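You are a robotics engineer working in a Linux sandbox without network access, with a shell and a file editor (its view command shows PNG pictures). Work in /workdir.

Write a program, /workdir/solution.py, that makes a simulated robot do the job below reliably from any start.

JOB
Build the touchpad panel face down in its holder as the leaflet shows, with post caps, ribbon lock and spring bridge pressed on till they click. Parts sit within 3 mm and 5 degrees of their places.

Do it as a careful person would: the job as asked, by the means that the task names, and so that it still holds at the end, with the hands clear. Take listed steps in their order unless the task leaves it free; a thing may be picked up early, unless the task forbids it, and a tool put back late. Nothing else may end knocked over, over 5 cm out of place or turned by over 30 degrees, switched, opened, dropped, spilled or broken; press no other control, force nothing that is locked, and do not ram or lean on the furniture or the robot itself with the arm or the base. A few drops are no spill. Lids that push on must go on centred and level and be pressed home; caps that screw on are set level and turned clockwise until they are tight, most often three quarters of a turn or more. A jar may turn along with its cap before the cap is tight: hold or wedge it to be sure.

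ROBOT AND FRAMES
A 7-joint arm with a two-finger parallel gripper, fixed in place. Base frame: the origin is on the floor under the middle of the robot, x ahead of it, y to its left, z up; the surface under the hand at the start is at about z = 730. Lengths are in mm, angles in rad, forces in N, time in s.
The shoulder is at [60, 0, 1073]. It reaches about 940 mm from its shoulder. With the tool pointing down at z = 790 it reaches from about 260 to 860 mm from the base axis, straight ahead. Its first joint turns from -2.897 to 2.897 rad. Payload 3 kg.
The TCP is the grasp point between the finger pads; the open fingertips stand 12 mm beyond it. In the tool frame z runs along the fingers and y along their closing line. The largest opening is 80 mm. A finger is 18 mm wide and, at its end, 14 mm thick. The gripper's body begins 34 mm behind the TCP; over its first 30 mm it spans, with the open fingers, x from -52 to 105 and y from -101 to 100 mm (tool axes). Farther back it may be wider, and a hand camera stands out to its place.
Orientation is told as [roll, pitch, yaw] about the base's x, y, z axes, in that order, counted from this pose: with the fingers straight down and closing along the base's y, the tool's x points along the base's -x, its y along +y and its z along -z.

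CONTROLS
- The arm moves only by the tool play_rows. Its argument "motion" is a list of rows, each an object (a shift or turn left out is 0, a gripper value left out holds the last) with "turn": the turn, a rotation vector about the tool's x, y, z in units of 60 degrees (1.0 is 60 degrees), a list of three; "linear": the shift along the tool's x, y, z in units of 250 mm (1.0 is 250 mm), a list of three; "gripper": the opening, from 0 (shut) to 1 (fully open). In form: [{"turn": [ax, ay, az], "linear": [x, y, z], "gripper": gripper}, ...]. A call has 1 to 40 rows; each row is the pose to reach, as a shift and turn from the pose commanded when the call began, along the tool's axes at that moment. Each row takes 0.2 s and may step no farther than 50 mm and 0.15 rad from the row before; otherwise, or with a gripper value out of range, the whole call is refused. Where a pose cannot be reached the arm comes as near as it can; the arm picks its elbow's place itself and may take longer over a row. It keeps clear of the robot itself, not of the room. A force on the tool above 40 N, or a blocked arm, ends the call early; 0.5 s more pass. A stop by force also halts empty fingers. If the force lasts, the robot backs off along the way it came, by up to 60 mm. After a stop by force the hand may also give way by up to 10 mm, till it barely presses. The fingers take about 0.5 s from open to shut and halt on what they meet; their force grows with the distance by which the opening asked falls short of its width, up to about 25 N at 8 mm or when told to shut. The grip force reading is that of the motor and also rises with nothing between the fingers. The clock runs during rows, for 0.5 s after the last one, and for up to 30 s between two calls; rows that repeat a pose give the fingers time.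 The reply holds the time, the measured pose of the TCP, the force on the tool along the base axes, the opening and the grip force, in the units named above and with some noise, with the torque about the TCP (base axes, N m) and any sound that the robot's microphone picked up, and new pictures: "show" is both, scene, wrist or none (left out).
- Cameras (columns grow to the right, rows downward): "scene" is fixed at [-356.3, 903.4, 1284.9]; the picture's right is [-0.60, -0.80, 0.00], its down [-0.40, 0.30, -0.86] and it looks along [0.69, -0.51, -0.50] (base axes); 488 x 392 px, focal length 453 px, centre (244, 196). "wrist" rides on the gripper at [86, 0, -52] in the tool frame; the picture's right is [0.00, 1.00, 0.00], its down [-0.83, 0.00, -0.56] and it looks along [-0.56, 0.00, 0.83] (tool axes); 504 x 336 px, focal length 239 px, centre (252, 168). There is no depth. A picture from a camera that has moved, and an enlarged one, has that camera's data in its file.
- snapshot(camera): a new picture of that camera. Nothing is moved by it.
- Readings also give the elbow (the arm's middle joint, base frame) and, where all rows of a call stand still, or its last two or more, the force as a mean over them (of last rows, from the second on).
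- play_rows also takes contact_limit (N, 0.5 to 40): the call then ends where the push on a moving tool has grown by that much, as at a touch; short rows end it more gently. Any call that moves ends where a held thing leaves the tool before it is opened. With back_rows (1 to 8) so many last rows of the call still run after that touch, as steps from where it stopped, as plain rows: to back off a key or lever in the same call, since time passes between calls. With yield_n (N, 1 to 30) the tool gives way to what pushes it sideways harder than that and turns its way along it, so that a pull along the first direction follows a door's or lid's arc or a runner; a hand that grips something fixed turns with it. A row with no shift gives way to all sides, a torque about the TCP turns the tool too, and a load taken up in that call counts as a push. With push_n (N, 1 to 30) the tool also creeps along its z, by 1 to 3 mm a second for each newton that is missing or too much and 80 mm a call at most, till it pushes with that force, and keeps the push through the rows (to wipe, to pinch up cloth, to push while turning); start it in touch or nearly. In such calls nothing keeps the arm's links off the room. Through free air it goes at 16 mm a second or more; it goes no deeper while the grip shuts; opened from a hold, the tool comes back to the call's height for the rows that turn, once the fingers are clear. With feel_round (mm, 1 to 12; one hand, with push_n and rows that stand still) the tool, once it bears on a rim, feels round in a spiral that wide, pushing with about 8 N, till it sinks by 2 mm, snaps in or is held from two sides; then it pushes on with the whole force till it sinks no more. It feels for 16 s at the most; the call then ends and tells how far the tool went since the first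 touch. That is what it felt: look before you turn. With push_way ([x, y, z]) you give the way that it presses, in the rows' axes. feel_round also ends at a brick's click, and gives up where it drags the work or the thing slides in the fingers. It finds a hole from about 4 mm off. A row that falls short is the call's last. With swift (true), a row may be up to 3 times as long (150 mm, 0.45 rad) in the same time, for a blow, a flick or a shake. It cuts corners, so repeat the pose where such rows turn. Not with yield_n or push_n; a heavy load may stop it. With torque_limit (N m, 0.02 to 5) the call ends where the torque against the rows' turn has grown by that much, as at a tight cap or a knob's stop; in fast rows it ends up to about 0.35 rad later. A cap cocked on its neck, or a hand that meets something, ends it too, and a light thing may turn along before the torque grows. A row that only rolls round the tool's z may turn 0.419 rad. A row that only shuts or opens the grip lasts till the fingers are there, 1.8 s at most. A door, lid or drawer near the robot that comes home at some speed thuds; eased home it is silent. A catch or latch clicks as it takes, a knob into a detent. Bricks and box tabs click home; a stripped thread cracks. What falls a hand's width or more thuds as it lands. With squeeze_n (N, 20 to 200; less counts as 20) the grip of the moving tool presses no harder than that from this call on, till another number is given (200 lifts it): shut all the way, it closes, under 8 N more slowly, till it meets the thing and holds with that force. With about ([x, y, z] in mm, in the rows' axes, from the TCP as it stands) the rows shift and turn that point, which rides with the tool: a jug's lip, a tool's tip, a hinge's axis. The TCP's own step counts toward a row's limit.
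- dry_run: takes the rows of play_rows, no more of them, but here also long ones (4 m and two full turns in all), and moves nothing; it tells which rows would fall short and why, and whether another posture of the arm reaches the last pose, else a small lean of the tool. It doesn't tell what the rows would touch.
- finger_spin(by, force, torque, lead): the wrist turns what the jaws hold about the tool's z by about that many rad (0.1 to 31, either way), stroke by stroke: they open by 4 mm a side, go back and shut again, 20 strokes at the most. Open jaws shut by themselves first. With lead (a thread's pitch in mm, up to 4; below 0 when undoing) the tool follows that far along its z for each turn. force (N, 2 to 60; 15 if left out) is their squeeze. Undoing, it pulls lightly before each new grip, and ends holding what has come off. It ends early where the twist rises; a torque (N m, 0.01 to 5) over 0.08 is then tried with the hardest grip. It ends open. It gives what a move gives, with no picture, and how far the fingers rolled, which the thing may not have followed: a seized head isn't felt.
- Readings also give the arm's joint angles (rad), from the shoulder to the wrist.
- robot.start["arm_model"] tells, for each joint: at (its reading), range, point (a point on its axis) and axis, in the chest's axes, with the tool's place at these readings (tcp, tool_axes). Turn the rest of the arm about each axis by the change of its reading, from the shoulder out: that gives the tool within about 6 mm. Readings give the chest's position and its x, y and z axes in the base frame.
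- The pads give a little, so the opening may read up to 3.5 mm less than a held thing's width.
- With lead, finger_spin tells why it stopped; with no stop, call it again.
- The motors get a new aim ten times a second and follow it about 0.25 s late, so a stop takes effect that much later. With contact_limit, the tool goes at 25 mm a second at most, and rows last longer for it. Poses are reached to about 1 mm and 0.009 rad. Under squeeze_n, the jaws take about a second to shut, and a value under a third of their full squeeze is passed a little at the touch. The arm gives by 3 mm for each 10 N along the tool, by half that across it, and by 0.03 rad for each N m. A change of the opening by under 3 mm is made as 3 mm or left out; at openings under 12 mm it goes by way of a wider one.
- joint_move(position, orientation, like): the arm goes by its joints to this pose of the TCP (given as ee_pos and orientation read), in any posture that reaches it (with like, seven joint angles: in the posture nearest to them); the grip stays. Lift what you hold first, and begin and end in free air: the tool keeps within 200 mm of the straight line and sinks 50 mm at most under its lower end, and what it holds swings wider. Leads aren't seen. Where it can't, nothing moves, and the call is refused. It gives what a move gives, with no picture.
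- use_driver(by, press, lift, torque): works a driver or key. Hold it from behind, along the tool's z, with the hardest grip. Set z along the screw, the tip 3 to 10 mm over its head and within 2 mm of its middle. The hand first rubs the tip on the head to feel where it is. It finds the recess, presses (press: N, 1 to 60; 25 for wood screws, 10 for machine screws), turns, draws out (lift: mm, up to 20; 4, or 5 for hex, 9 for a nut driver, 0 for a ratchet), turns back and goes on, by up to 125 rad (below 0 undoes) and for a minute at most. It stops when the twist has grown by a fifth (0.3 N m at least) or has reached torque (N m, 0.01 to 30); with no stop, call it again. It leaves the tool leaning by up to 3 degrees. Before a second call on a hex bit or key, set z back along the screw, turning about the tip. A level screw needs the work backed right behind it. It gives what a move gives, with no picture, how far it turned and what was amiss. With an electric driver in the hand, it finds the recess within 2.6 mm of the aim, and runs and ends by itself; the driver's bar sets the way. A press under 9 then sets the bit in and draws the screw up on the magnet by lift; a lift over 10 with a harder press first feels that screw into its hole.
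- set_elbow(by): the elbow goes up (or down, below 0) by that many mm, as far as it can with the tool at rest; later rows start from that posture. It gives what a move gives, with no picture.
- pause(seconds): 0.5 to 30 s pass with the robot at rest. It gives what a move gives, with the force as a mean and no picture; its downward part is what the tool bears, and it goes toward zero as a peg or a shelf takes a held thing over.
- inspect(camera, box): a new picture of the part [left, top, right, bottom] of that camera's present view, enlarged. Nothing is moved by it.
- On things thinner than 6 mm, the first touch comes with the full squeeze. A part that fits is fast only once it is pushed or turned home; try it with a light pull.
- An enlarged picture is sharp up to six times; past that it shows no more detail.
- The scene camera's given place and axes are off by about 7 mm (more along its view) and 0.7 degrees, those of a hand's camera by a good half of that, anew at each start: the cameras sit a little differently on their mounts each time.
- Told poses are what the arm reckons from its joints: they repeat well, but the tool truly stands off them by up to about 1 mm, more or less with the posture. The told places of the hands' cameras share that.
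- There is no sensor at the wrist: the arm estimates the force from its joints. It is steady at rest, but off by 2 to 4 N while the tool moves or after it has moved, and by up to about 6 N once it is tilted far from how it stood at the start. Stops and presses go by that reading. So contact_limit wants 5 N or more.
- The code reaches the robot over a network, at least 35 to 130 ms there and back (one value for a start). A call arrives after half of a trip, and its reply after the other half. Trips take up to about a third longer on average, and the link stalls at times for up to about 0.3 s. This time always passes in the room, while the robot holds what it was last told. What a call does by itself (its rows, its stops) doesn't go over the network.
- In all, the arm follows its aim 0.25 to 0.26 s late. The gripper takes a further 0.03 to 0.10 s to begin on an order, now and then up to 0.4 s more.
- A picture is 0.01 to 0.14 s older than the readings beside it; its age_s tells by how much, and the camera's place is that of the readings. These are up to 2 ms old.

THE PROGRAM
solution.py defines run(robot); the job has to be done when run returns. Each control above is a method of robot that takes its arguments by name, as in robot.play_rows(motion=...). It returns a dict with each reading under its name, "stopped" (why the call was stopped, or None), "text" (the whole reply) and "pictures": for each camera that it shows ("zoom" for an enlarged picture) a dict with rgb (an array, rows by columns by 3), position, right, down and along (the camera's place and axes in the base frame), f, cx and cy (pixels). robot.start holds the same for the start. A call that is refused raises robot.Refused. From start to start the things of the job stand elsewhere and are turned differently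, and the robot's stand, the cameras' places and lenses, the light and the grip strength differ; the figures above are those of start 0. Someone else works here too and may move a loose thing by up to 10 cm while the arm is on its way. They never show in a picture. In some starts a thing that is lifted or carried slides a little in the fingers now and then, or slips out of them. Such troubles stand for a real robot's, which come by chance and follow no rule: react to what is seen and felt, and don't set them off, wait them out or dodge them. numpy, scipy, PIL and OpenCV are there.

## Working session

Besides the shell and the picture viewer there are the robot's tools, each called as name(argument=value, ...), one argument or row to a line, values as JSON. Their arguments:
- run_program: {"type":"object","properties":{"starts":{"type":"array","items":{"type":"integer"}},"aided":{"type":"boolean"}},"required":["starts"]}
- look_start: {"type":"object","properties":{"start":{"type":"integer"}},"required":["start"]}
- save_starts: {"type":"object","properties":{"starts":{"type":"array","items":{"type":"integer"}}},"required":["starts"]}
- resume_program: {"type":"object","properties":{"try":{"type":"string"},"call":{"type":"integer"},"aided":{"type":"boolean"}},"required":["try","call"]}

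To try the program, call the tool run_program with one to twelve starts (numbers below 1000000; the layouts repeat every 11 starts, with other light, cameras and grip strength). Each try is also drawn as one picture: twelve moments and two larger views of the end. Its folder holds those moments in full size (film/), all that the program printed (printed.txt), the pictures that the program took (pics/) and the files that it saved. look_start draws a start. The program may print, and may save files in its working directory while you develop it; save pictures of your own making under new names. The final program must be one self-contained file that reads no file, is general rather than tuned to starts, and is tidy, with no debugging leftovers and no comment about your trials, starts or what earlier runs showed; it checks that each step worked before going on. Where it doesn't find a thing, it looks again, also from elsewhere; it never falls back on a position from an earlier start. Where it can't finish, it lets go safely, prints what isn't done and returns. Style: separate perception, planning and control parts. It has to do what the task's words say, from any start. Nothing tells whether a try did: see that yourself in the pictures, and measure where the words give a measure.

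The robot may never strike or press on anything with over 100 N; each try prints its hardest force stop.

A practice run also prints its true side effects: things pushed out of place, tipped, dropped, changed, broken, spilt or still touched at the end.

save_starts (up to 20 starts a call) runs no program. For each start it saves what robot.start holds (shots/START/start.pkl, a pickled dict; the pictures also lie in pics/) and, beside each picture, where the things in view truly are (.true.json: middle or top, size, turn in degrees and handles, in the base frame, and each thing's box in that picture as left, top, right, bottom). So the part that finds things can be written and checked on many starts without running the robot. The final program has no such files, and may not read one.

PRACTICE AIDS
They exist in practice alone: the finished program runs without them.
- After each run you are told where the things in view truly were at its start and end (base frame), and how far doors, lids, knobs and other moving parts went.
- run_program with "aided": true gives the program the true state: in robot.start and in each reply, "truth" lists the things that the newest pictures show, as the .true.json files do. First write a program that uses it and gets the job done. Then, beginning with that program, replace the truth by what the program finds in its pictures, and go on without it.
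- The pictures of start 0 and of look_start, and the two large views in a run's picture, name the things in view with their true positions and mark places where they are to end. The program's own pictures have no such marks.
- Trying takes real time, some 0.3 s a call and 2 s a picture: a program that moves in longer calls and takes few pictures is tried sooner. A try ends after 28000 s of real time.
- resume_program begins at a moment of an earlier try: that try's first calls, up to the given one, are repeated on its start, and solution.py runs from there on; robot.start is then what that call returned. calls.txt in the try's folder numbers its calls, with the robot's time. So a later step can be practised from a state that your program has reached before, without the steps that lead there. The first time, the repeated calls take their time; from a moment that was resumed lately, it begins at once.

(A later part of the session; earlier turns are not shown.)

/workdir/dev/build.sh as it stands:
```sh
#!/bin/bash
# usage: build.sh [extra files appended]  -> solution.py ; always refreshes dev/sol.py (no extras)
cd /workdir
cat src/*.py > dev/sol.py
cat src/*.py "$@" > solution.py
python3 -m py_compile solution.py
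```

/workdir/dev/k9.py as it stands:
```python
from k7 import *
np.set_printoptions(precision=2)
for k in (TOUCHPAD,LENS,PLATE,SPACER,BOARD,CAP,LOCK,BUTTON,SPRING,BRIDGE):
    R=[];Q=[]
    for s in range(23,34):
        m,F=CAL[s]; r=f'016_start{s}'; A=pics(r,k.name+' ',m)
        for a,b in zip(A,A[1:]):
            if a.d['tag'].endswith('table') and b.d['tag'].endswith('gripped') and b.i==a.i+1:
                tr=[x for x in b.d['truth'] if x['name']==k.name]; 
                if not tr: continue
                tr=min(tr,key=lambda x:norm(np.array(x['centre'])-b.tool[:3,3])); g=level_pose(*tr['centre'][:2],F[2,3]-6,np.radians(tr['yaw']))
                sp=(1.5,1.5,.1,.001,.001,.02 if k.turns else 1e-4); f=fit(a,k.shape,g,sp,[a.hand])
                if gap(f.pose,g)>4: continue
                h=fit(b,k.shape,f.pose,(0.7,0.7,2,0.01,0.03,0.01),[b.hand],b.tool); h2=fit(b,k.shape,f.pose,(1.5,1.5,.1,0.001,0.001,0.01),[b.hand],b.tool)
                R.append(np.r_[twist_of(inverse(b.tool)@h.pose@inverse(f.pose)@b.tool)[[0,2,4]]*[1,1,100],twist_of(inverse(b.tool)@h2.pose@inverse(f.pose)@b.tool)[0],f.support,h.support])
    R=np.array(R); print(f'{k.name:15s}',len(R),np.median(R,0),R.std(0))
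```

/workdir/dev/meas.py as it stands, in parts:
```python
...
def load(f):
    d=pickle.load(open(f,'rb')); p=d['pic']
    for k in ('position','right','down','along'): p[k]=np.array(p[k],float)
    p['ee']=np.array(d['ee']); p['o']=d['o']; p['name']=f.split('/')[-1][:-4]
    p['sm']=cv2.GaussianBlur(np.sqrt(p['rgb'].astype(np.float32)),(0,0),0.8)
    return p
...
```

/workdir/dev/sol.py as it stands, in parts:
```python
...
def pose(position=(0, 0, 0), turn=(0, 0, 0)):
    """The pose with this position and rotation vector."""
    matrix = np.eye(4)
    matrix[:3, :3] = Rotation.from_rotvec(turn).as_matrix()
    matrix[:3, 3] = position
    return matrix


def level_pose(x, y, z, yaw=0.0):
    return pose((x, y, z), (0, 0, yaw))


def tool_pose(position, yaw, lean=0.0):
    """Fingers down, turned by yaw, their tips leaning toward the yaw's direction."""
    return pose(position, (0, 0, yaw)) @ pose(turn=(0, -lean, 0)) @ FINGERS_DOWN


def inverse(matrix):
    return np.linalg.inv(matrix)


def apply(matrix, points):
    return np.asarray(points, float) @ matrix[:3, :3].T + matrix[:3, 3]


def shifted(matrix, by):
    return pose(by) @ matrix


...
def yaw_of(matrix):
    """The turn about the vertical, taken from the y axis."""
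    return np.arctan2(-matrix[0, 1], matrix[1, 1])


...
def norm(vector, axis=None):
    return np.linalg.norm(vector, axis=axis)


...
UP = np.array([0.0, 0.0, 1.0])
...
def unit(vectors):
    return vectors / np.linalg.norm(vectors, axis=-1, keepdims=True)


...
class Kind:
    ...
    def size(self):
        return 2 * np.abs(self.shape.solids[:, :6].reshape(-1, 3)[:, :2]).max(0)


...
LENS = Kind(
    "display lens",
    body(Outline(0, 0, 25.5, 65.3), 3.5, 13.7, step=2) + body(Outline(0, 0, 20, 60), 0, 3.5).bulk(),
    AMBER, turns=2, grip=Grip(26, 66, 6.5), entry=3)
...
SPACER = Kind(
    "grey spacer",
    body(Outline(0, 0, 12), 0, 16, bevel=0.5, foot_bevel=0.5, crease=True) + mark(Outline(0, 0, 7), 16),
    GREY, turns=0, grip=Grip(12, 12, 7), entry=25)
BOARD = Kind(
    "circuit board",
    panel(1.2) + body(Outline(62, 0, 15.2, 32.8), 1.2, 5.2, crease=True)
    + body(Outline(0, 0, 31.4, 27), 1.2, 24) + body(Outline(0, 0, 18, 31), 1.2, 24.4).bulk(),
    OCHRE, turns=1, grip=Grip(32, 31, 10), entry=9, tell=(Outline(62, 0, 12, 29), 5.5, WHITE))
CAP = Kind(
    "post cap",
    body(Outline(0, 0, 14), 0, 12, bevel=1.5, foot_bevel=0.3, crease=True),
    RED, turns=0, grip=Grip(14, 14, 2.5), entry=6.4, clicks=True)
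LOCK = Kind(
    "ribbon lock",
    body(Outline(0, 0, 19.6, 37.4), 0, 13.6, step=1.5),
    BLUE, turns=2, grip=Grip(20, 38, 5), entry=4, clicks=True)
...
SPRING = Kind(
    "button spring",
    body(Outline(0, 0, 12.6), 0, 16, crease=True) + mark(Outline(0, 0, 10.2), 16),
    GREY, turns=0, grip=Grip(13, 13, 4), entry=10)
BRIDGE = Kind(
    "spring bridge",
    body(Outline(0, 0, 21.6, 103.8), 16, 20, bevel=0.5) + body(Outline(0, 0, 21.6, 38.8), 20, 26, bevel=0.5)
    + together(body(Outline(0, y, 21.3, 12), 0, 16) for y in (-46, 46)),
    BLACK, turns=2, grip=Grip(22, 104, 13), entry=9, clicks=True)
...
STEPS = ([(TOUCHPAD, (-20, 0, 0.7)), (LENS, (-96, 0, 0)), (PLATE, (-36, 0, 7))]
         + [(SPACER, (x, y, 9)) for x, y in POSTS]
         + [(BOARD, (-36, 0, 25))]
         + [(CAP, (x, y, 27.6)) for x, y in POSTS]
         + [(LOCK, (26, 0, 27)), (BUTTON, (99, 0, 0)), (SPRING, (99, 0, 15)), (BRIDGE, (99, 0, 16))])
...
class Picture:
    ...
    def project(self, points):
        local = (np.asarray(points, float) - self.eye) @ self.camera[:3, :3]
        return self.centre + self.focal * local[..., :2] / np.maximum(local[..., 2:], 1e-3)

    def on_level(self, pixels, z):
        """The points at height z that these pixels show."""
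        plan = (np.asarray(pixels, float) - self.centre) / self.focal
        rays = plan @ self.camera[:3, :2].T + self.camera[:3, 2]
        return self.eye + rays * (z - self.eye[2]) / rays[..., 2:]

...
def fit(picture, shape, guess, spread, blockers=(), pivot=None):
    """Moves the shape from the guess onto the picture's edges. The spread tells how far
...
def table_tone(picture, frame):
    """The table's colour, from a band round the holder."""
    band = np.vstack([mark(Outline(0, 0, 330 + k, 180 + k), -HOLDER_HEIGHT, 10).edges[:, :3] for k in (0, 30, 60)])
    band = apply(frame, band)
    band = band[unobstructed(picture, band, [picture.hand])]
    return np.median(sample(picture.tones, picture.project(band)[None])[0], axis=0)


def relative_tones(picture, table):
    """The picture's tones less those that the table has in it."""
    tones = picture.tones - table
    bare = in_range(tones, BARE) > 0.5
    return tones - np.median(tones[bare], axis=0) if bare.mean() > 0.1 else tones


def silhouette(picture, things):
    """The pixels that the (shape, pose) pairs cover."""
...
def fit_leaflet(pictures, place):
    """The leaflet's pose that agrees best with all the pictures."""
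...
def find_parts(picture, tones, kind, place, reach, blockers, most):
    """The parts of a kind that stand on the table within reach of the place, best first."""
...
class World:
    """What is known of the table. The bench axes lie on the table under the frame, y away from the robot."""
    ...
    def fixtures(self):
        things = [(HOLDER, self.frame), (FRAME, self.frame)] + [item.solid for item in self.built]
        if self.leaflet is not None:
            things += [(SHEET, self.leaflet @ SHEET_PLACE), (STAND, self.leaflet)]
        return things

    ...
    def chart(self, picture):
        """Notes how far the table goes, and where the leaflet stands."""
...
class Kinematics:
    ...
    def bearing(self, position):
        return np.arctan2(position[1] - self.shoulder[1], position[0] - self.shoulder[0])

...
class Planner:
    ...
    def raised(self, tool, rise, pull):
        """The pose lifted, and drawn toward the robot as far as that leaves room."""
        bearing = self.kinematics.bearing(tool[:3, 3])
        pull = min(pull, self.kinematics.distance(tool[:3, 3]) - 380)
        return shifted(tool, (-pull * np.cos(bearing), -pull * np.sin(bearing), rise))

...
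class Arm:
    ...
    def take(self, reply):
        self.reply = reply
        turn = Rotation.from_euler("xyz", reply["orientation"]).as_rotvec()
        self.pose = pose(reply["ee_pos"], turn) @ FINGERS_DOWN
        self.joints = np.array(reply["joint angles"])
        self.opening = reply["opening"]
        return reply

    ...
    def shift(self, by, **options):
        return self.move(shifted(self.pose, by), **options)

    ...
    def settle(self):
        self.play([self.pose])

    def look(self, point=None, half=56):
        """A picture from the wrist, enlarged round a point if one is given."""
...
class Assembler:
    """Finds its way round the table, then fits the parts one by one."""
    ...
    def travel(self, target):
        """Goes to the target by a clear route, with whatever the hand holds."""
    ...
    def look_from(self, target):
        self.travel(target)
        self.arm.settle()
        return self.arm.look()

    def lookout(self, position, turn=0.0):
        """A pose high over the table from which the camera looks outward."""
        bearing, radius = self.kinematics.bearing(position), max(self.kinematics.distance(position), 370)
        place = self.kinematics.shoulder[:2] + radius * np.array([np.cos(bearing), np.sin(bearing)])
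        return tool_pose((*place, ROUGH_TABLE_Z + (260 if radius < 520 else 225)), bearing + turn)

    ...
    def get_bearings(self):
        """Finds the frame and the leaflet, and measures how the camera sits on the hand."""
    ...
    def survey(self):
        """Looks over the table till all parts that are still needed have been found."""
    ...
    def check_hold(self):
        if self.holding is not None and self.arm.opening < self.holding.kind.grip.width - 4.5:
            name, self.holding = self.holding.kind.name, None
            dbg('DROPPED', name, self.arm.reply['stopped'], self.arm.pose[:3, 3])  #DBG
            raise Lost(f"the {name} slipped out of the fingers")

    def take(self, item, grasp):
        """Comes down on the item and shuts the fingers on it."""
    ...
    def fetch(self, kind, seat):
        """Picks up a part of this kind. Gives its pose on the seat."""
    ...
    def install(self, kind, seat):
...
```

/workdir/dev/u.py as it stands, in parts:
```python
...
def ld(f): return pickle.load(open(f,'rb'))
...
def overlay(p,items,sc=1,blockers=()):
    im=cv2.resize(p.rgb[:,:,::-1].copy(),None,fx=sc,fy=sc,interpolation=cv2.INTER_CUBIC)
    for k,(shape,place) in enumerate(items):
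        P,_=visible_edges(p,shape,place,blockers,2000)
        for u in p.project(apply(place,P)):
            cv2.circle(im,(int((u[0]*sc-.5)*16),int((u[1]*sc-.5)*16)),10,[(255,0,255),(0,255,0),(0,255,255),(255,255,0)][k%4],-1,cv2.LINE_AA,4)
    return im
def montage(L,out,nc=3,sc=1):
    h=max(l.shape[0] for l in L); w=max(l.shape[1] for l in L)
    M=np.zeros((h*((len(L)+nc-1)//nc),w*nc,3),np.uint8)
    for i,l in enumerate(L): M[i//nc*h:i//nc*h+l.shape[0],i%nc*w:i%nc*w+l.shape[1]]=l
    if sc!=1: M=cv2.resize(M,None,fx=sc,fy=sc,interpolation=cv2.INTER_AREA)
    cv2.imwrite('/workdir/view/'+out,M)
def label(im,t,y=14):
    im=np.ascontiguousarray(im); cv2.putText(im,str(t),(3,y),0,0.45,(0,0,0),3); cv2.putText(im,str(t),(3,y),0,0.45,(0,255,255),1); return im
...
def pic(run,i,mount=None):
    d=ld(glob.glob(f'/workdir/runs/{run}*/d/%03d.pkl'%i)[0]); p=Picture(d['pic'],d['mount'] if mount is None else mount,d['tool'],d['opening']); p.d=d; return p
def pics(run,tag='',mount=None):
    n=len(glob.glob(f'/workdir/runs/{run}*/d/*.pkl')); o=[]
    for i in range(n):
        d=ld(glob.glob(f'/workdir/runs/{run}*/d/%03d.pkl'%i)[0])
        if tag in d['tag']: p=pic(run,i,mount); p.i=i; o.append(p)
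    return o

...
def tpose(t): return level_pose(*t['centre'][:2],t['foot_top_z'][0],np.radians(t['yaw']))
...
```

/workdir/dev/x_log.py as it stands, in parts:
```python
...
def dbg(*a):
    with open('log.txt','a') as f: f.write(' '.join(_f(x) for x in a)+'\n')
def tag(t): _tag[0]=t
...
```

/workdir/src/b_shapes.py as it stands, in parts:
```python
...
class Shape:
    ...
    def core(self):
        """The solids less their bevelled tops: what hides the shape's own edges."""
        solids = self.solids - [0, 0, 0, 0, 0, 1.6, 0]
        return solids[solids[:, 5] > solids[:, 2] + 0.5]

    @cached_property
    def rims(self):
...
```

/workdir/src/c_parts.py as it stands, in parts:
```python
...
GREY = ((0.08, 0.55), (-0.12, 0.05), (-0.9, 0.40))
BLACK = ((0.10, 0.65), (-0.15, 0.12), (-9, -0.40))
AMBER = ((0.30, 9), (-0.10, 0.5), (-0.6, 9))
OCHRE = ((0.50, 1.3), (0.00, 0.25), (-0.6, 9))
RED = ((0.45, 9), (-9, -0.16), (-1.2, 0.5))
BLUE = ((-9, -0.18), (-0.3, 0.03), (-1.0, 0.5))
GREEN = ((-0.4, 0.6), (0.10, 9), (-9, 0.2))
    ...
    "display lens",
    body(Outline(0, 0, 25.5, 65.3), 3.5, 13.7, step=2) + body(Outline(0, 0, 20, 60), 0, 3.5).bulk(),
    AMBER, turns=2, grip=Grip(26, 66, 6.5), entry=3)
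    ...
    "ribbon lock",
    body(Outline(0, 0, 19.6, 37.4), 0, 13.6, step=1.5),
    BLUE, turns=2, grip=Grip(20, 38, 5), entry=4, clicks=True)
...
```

View /workdir/view/k2.png

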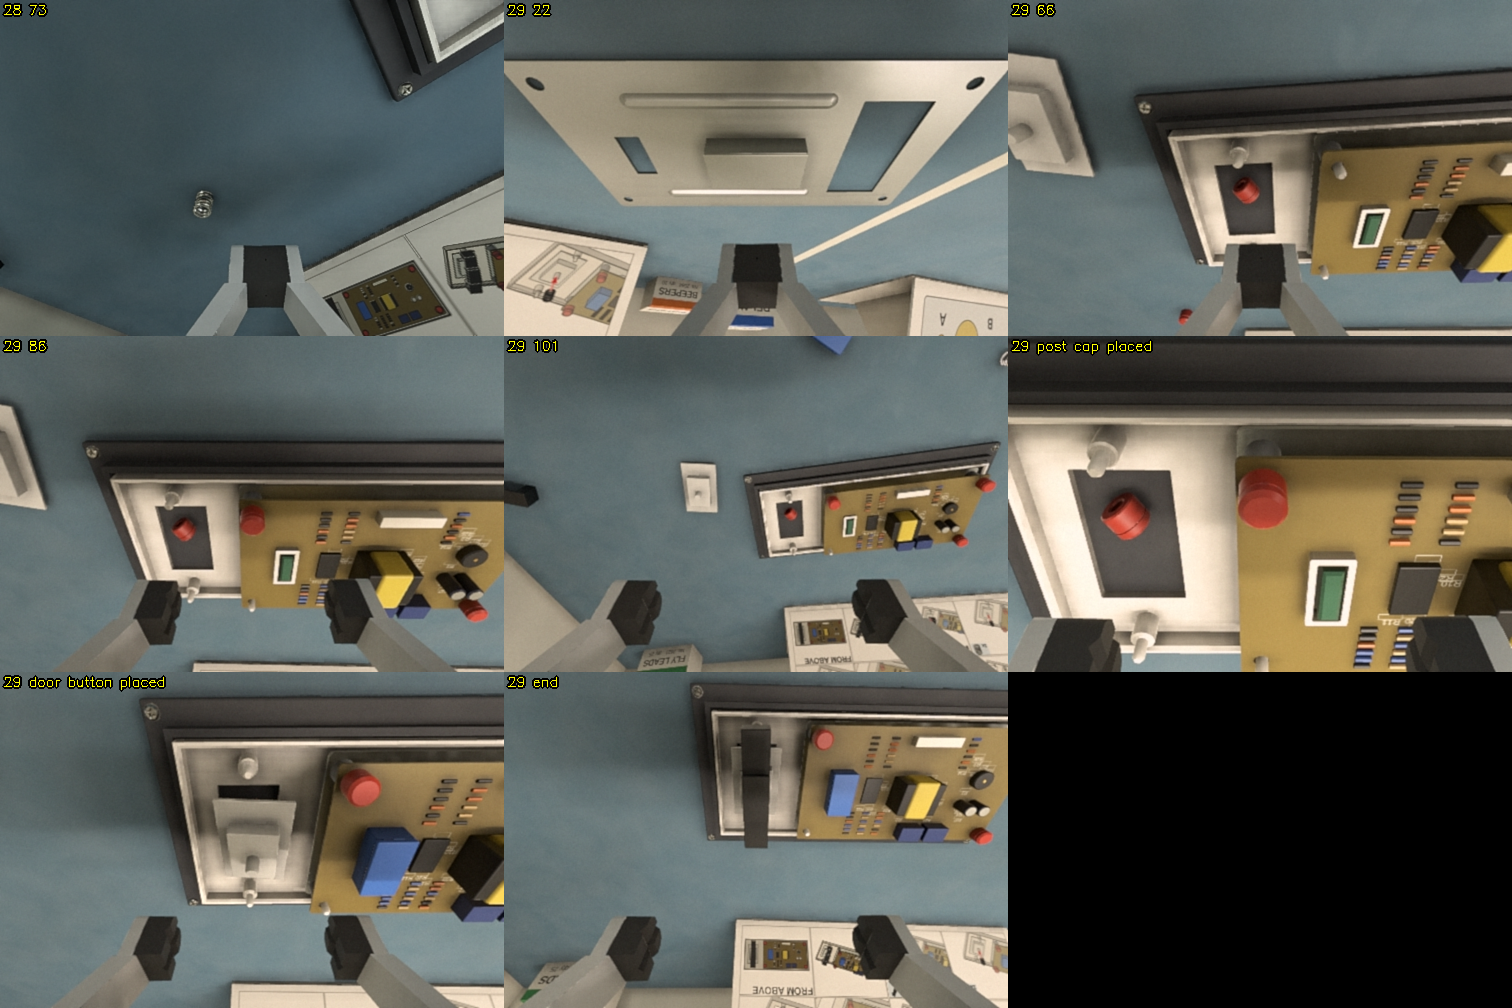

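```bash
cd /workdir && grep -oh "heard: [a-z ,]*" runs/016*/log.txt | sort | uniq -c; cd dev && cat > k10.py <<'EOF'
from u import *
CAL=ld('cal016.pkl')
def world_of(s,run='016'):
    m,F=CAL[s]; r=f'{run}_start{s}'; P=pics(r,'survey',m); P=[p for k,p in enumerate(P) if p.i-P[0].i==k]
    o=pic(r,P[0].i-6,m); w=World(F,table_tone(o,F)); w.chart(o)
    for p in P: w.chart(p)
    w.leaflet=fit_leaflet(P,w.leaflet)
    T={}
    for p in P:
        for t in p.d['truth']: T[(t['name'],tuple(t['centre']))]=t
    return w,P,list(T.values())
if __name__=='__main__':
  wanted=Counter(SPACER if k is SPRING else k for k,_ in STEPS)
  tr={};fa={}
  for s in range(23,34):
    w,P,T=world_of(s); P=P[:5]; views=[(p,relative_tones(p,w.table)) for p in P]; loose=[]
    for kind in sorted(wanted,key=lambda k:-k.size.prod()):
        bl=w.fixtures()+[i.solid for i in loose]; found=[]
        for p,t in views: found+=find_parts(p,t,kind,level_pose(*p.on_level(p.centre,w.table_z),yaw_of(p.tool)),400,bl+[p.hand],wanted[kind]+1)
        TT=[t for t in T if t['name']==kind.name or (kind is SPACER and t['name']==SPRING.name)]
        for t in TT:
            c=[i for i in found if norm(i.pose[:2,3]-t['centre'][:2])<12]
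            b=max(c,key=lambda i:i.merit) if c else None
            tr.setdefault(t['name'],[]).append((round(b.merit,2) if b else 0,s,len(c),b.dbg.tolist() if b else apply(inverse(w.bench),t['centre']).round()))
            if b: loose.append(b)
        for i in found:
            if all(norm(i.pose[:2,3]-t['centre'][:2])>max(kind.size)/2+10 for t in TT): fa.setdefault(kind.name,[]).append((round(i.merit,2),s,apply(inverse(w.bench),i.pose[:3,3])[:2].round().tolist(),getattr(i,'dbg',np.zeros(1)).tolist()))
  for k in tr:
    print(k,len(tr[k]),np.median([t[0] for t in tr[k]]))
    for t in sorted(tr[k],key=lambda t:t[0])[:2]: print('   T',*t)
    for t in sorted(fa.get(k,[]),key=lambda t:-t[0])[:3]:
        if t[0]>.25: print('   F',*t)
EOF
time python3 k10.py
```

```text
     60 heard: snap
      2 heard: snap stopped in row 
      1 heard: snap stops so far
backing plate 11 0.85
   T 0.83 26 3 [0.98, 0.86, 0.91, 1.0, 1.0, 0.64]
   T 0.83 27 3 [0.97, 0.86, 0.92, 1.0, 1.0, 0.66]
   F 0.29 31 [-743.0, -4.0] [0.73, 0.95, 0.62, 0.68, 0.8, 0.56]
circuit board 11 0.77
   T 0.73 26 2 [0.96, 0.74, 0.89, 1.0, 1.0, 0.8]
   T 0.74 28 1 [0.89, 0.69, 1.0, 1.0, 1.0, 0.7]
touchpad 11 0.89
   T 0.84 29 2 [0.96, 0.84, 0.96, 1.0, 1.0, 0.65]
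   T 0.85 24 2 [0.97, 0.8, 0.98, 1.0, 1.0, 0.63]
door button 11 0.87
   T 0.78 29 3 [0.86, 0.9, 0.96, 1.0, 1.0, 0.66]
   T 0.83 25 2 [0.89, 0.88, 0.99, 1.0, 1.0, 0.56]
   F 0.48 23 [-639.0, 338.0] [0.64, 0.85, 0.9, 0.81, 1.0, 0.44]
   F 0.37 32 [-724.0, 66.0] [0.56, 0.79, 0.8, 0.85, 1.0, 0.41]
   F 0.32 32 [-100.0, 308.0] [0.52, 0.96, 0.75, 0.69, 1.0, 0.59]
spring bridge 11 0.75
   T 0 24 0 [ 244. -217.   14.]
   T 0.53 25 3 [0.74, 0.55, 0.97, 1.0, 1.0, 0.94]
display lens 11 0.57
   T 0.36 31 1 [0.57, 0.78, 0.72, 1.0, 1.0, 0.63]
   T 0.49 25 2 [0.66, 0.75, 0.87, 1.0, 1.0, 0.71]
   F 0.48 33 [-111.0, 358.0] [0.89, 0.83, 0.84, 0.5, 1.0, 0.57]
   F 0.43 32 [241.0, -265.0] [0.78, 1.0, 0.67, 0.69, 1.0, 0.91]
   F 0.39 26 [-631.0, 328.0] [0.73, 0.89, 0.74, 0.58, 1.0, 0.44]
ribbon lock 11 0.93
   T 0.53 25 1 [0.72, 0.55, 1.0, 1.0, 1.0, 0.78]
   T 0.62 29 1 [0.72, 0.86, 0.92, 1.0, 1.0, 0.81]
   F 0.36 24 [-507.0, -100.0] [0.68, 0.41, 0.83, 1.0, 1.0, 0.71]
   F 0.35 24 [-510.0, -100.0] [0.65, 0.46, 0.79, 1.0, 1.0, 0.56]
   F 0.34 33 [-508.0, -106.0] [0.55, 0.47, 0.9, 1.0, 1.0, 0.55]
post cap 44 0.75
   T 0.62 33 1 [0.68, 0.86, 0.99, 1.0, 1.0, 0.81]
   T 0.64 30 1 [0.72, 0.82, 0.98, 1.0, 1.0, 0.71]
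grey spacer 44 0.76
   T 0.52 25 3 [0.84, 0.53, 1.0, 0.72, 1.0, 0.53]
   T 0.59 31 2 [0.67, 0.79, 0.99, 1.0, 1.0, 0.79]
   F 0.55 24 [205.0, 350.0] [0.7, 1.0, 0.8, 0.97, 1.0, 0.49]
   F 0.51 24 [204.0, 361.0] [0.72, 0.8, 0.79, 1.0, 1.0, 0.49]
   F 0.5 33 [-687.0, 76.0] [0.78, 0.82, 0.71, 1.0, 1.0, 0.41]
button spring 11 0.73
   T 0.55 24 1 [0.61, 0.82, 0.99, 1.0, 1.0, 0.73]
   T 0.57 31 2 [0.59, 0.97, 0.98, 1.0, 1.0, 0.82]
real	1m15.893s
user	1m15.702s
sys	0m0.537s
```

```bash
cd /workdir/dev && cat > k11.py <<'EOF'
from k10 import *
L=[]
for s,k,v in ((25,LOCK,2),(24,BRIDGE,1),(31,LENS,3),(25,LENS,3),(29,LOCK,2),(25,BRIDGE,1)):
    w,P,T=world_of(s); t=[t for t in T if t['name']==k.name][-1]; g=tpose(t); g[2,3]=w.table_z; p=P[v]
    f=fit(p,k.shape,g,(2,2,.2,.002,.002,.03),[p.hand]); u=p.project(g[:3,3]); tn=relative_tones(p,w.table); m=silhouette(p,[(k.shape,f.pose)])>0
    print(s,k.name,u.round(),round(f.support,2),np.percentile(tn[m],[20,50,80],axis=0).T.round(2).tolist())
    im=overlay(p,[(k.shape,f.pose)],4,[p.hand]); x,y=np.clip(u*4-200,0,[2016-400,1344-400]).astype(int); L.append(label(im[y:y+400,x:x+400],f'{s} {k.name}'))
montage(L,'k2.png',3)
EOF
python3 k11.py
```

```text
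25 ribbon lock [272.  91.] 0.47 [[-0.19, -0.18, -0.16], [-0.13, -0.12, -0.09], [0.05, 0.32, 0.33]]
24 spring bridge [259.  60.] 0.84 [[0.23, 0.29, 0.3], [-0.05, -0.05, -0.04], [-0.45, -0.23, -0.13]]
31 display lens [310. 174.] 0.58 [[0.3, 0.63, 1.1], [-0.04, -0.02, 0.06], [-0.02, 0.19, 0.48]]
25 display lens [297. 125.] 0.55 [[0.24, 0.7, 1.09], [-0.05, -0.03, 0.05], [-0.09, 0.1, 0.52]]
29 ribbon lock [211.  72.] 0.72 [[-0.34, -0.29, -0.24], [-0.12, -0.11, -0.09], [-0.04, 0.15, 0.21]]
25 spring bridge [305. 164.] 0.74 [[0.1, 0.27, 0.32], [-0.04, -0.03, -0.01], [-1.03, -0.64, -0.53]]
```

View /workdir/view/k2.png

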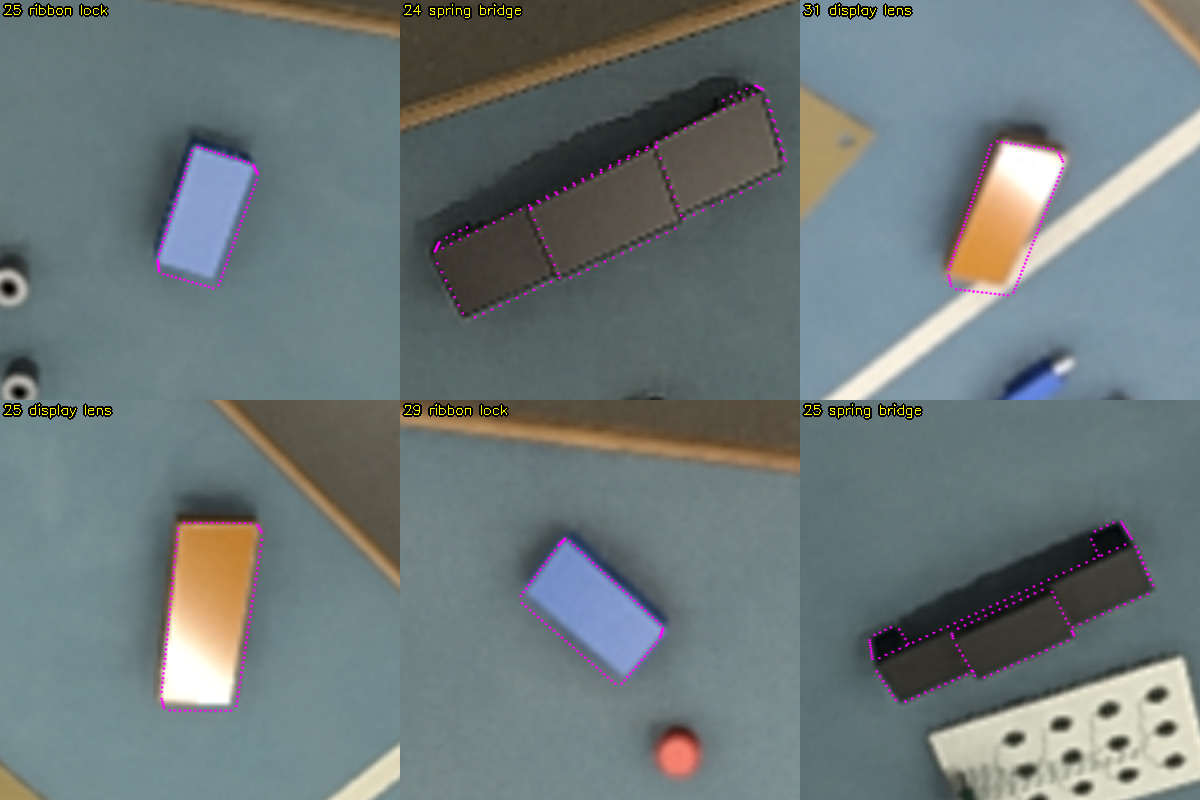

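```bash
cd /workdir && python3 - <<'EOF'
f='src/c_parts.py'; s=open(f).read()
s=s.replace("3.5, 13.7, step=2)","3.5, 13.7, crease=True, step=2)")
s=s.replace("0, 13.6, step=1.5)","0, 13.6, crease=True, step=1.5)")
s=s.replace("BLACK = ((0.10, 0.65), (-0.15, 0.12), (-9, -0.40))","BLACK = ((0.10, 0.65), (-0.15, 0.12), (-9, -0.05))")
s=s.replace("BLUE = ((-9, -0.18), (-0.3, 0.03), (-1.0, 0.5))","BLUE = ((-9, -0.08), (-0.3, -0.03), (-1.0, 0.6))")
s=s.replace("AMBER = ((0.30, 9)","AMBER = ((0.28, 9)")
open(f,'w').write(s)
f='src/b_shapes.py'; s=open(f).read()
s=s.replace('''        """The solids less their bevelled tops: what hides the shape's own edges."""
        solids = self.solids - [0, 0, 0, 0, 0, 1.6, 0]
        return solids[solids[:, 5] > solids[:, 2] + 0.5]
''','''        """The solids less their bevelled tops: what hides the shape's own edges."""
        solids = self.solids.copy()
        solids[:, 5] = np.maximum(solids[:, 5] - 1.6, solids[:, 2] + 0.5)
        return solids
''')
open(f,'w').write(s)
EOF
cd dev; python3 k10.py | grep -A5 "bridge\|lens\|lock"; python3 k9.py
```

```text
spring bridge 11 0.75
   T 0.61 29 2 [0.82, 0.87, 1.0, 0.65, 1.0, 0.91]
   T 0.64 25 3 [0.74, 0.79, 0.97, 1.0, 1.0, 0.94]
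   F 0.28 24 [387.0, 318.0] [0.59, 0.72, 0.56, 1.0, 1.0, 0.39]
   F 0.27 32 [391.0, 321.0] [0.62, 0.82, 0.52, 0.83, 1.0, 0.41]
display lens 11 0.64
   T 0.47 31 1 [0.72, 0.82, 0.72, 1.0, 1.0, 0.63]
   T 0.56 25 2 [0.68, 0.78, 0.93, 1.0, 1.0, 0.72]
   F 0.36 32 [236.0, -265.0] [0.63, 1.0, 0.65, 0.77, 1.0, 0.91]
   F 0.35 26 [-711.0, 192.0] [0.7, 0.74, 0.59, 0.94, 1.0, 0.49]
   F 0.27 32 [465.0, 377.0] [0.8, 0.8, 0.38, 1.0, 1.0, 0.45]
ribbon lock 11 0.95
   T 0.67 25 1 [0.67, 0.99, 1.0, 1.0, 1.0, 0.78]
   T 0.81 26 2 [0.83, 0.98, 1.0, 1.0, 1.0, 0.78]
   F 0.34 33 [-551.0, -105.0] [0.54, 0.49, 0.9, 1.0, 1.0, 0.53]
   F 0.32 24 [-551.0, -97.0] [0.51, 0.56, 0.84, 1.0, 1.0, 0.53]
   F 0.31 24 [-549.0, -99.0] [0.52, 0.49, 0.85, 1.0, 1.0, 0.68]
touchpad        11 [-0.02 -0.58  0.59 -0.67  1.    0.81] [0.25 0.22 0.3  0.45 0.   0.03]
display lens    11 [-0.08  0.05  1.21  0.59  1.    0.95] [0.37 0.3  0.74 0.35 0.03 0.07]
backing plate   11 [ 0.14 -0.35  0.13  0.1   1.    1.  ] [0.25 0.16 0.14 0.26 0.03 0.02]
grey spacer     44 [ 0.59 -0.38 -0.21  0.03  0.82  0.92] [0.2  0.38 0.3  0.55 0.06 0.04]
circuit board   11 [-0.1  -0.02  0.05 -0.1   0.89  0.91] [0.21 0.18 0.16 0.23 0.01 0.01]
post cap        44 [-0.74  0.34 -0.66 -0.28  0.9   1.  ] [0.26 0.41 0.33 0.55 0.04 0.13]
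ribbon lock     10 [ 0.3  -0.34  0.65 -0.04  0.84  0.99] [0.35 0.4  0.93 0.36 0.07 0.05]
door button     11 [ 0.11 -0.63 -1.29 -0.63  0.92  0.78] [0.45 0.13 0.69 0.51 0.02 0.08]
button spring   12 [-0.14 -0.12 -0.06 -0.63  0.76  0.7 ] [0.17 0.62 1.47 0.61 0.07 0.05]
spring bridge   11 [-0.28  0.85 -0.09  0.14  0.92  0.9 ] [0.3  0.32 0.36 0.47 0.05 0.03]
```

```bash
cd /workdir && cat > dev/x_drop.py <<'EOF'

# ---- dev experiment: let parts go in mid-carry and record how they land
def _assemble(A):
    A.get_bearings(); A.survey(); arm,w=A.arm,A.world
    rng=np.random.default_rng(int(abs(arm.mount[0,3])*1e5)%100000); first=rng.choice([0,3,3,8,8,8]); dbg('FIRST',first)
    known={}
    for f in sorted(_os.listdir('d')):
        for t in _pk.load(open('d/'+f,'rb'))['truth'] or []: known[tuple(t['centre'])]=t['name']
    for n,(kind,seat) in enumerate(STEPS):
        if first==3 and kind is BOARD: continue
        if first==0 and kind in(SPACER,CAP): continue
        for attempt in range(2):
          try:
            if n<first: A.install(kind,seat); [known.__setitem__(tuple(t['centre']),t['name']) for t in _truth[0]]; break
            goal=A.fetch(kind,w.frame@pose(seat))
            level=w.frame[2,3]+12+max([34]+[i.pose[2,3]+i.kind.height-w.frame[2,3] for i in w.built])
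            arm.shift((level-w.table_z)*UP,step=15); A.check_hold()
            end=shifted(goal,(level-goal[2,3])*UP)@inverse(A.holding.pose); u=rng.uniform(.3,1); d=unit(end[:3,3]-arm.pose[:3,3])
            at=shifted(end,(1-u)*(arm.pose[:3,3]-end[:3,3])); v=rng.uniform(10,45)*min(1,(1.1-u)*4)
            A.travel(shifted(at,-3*v*d)); o=arm.opening; A.holding=None
            rows=[]
            for k in range(1,6):
                c=inverse(arm.pose)@shifted(arm.pose,k*v*d); rows.append(dict(linear=(c[:3,3]/250).tolist(),gripper=0 if k<3 else min(1,(o+8)/80)))
            arm.take(arm.robot.play_rows(motion=rows)); arm.shift(30*UP,opening=80)
            tag('fallen far '+kind.name); A.look_from(A.lookout(A.planner.raised(at,0,100)[:3,3]))
            T=[t for t in _truth[0] if t['name']==kind.name and all(norm(np.array(t['centre'])-k)>4 for k,nm in known.items() if nm==kind.name)]
            T=sorted(T,key=lambda t:norm(np.array(t['centre'])-at[:3,3])); back=inverse(w.frame)
            if not T: dbg('FELL',kind.name,'from',apply(back,at[:3,3]).round(),'v',round(v*5),'UNSEEN'); break
            t=T[0]; known[tuple(t['centre'])]=kind.name
            dbg('FELL',kind.name,'from',apply(back,at[:3,3]).round(),'v',round(v*5),'to',apply(back,t['centre']).round(),'tilt',t['tilt'],'yaw',t['yaw'],t['foot_top_z'])
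            tag('fallen near '+kind.name); c=np.array(t['centre'],float)
            if kind.size.max()<120:
              for turn in(0,1.3):
                A.travel(tool_pose((*c[:2],max(c[2]+65,w.frame[2,3]+75)),A.kinematics.bearing(c)+turn)); arm.settle(); arm.look(c,70)
            break
          except Failure as e:
            dbg('FAIL',e)
            if isinstance(e,(Lost,NoWay)): break
Assembler.assemble=_assemble
EOF
dev/build.sh dev/x_log.py dev/x_drop.py
```

```text
(no output)
```

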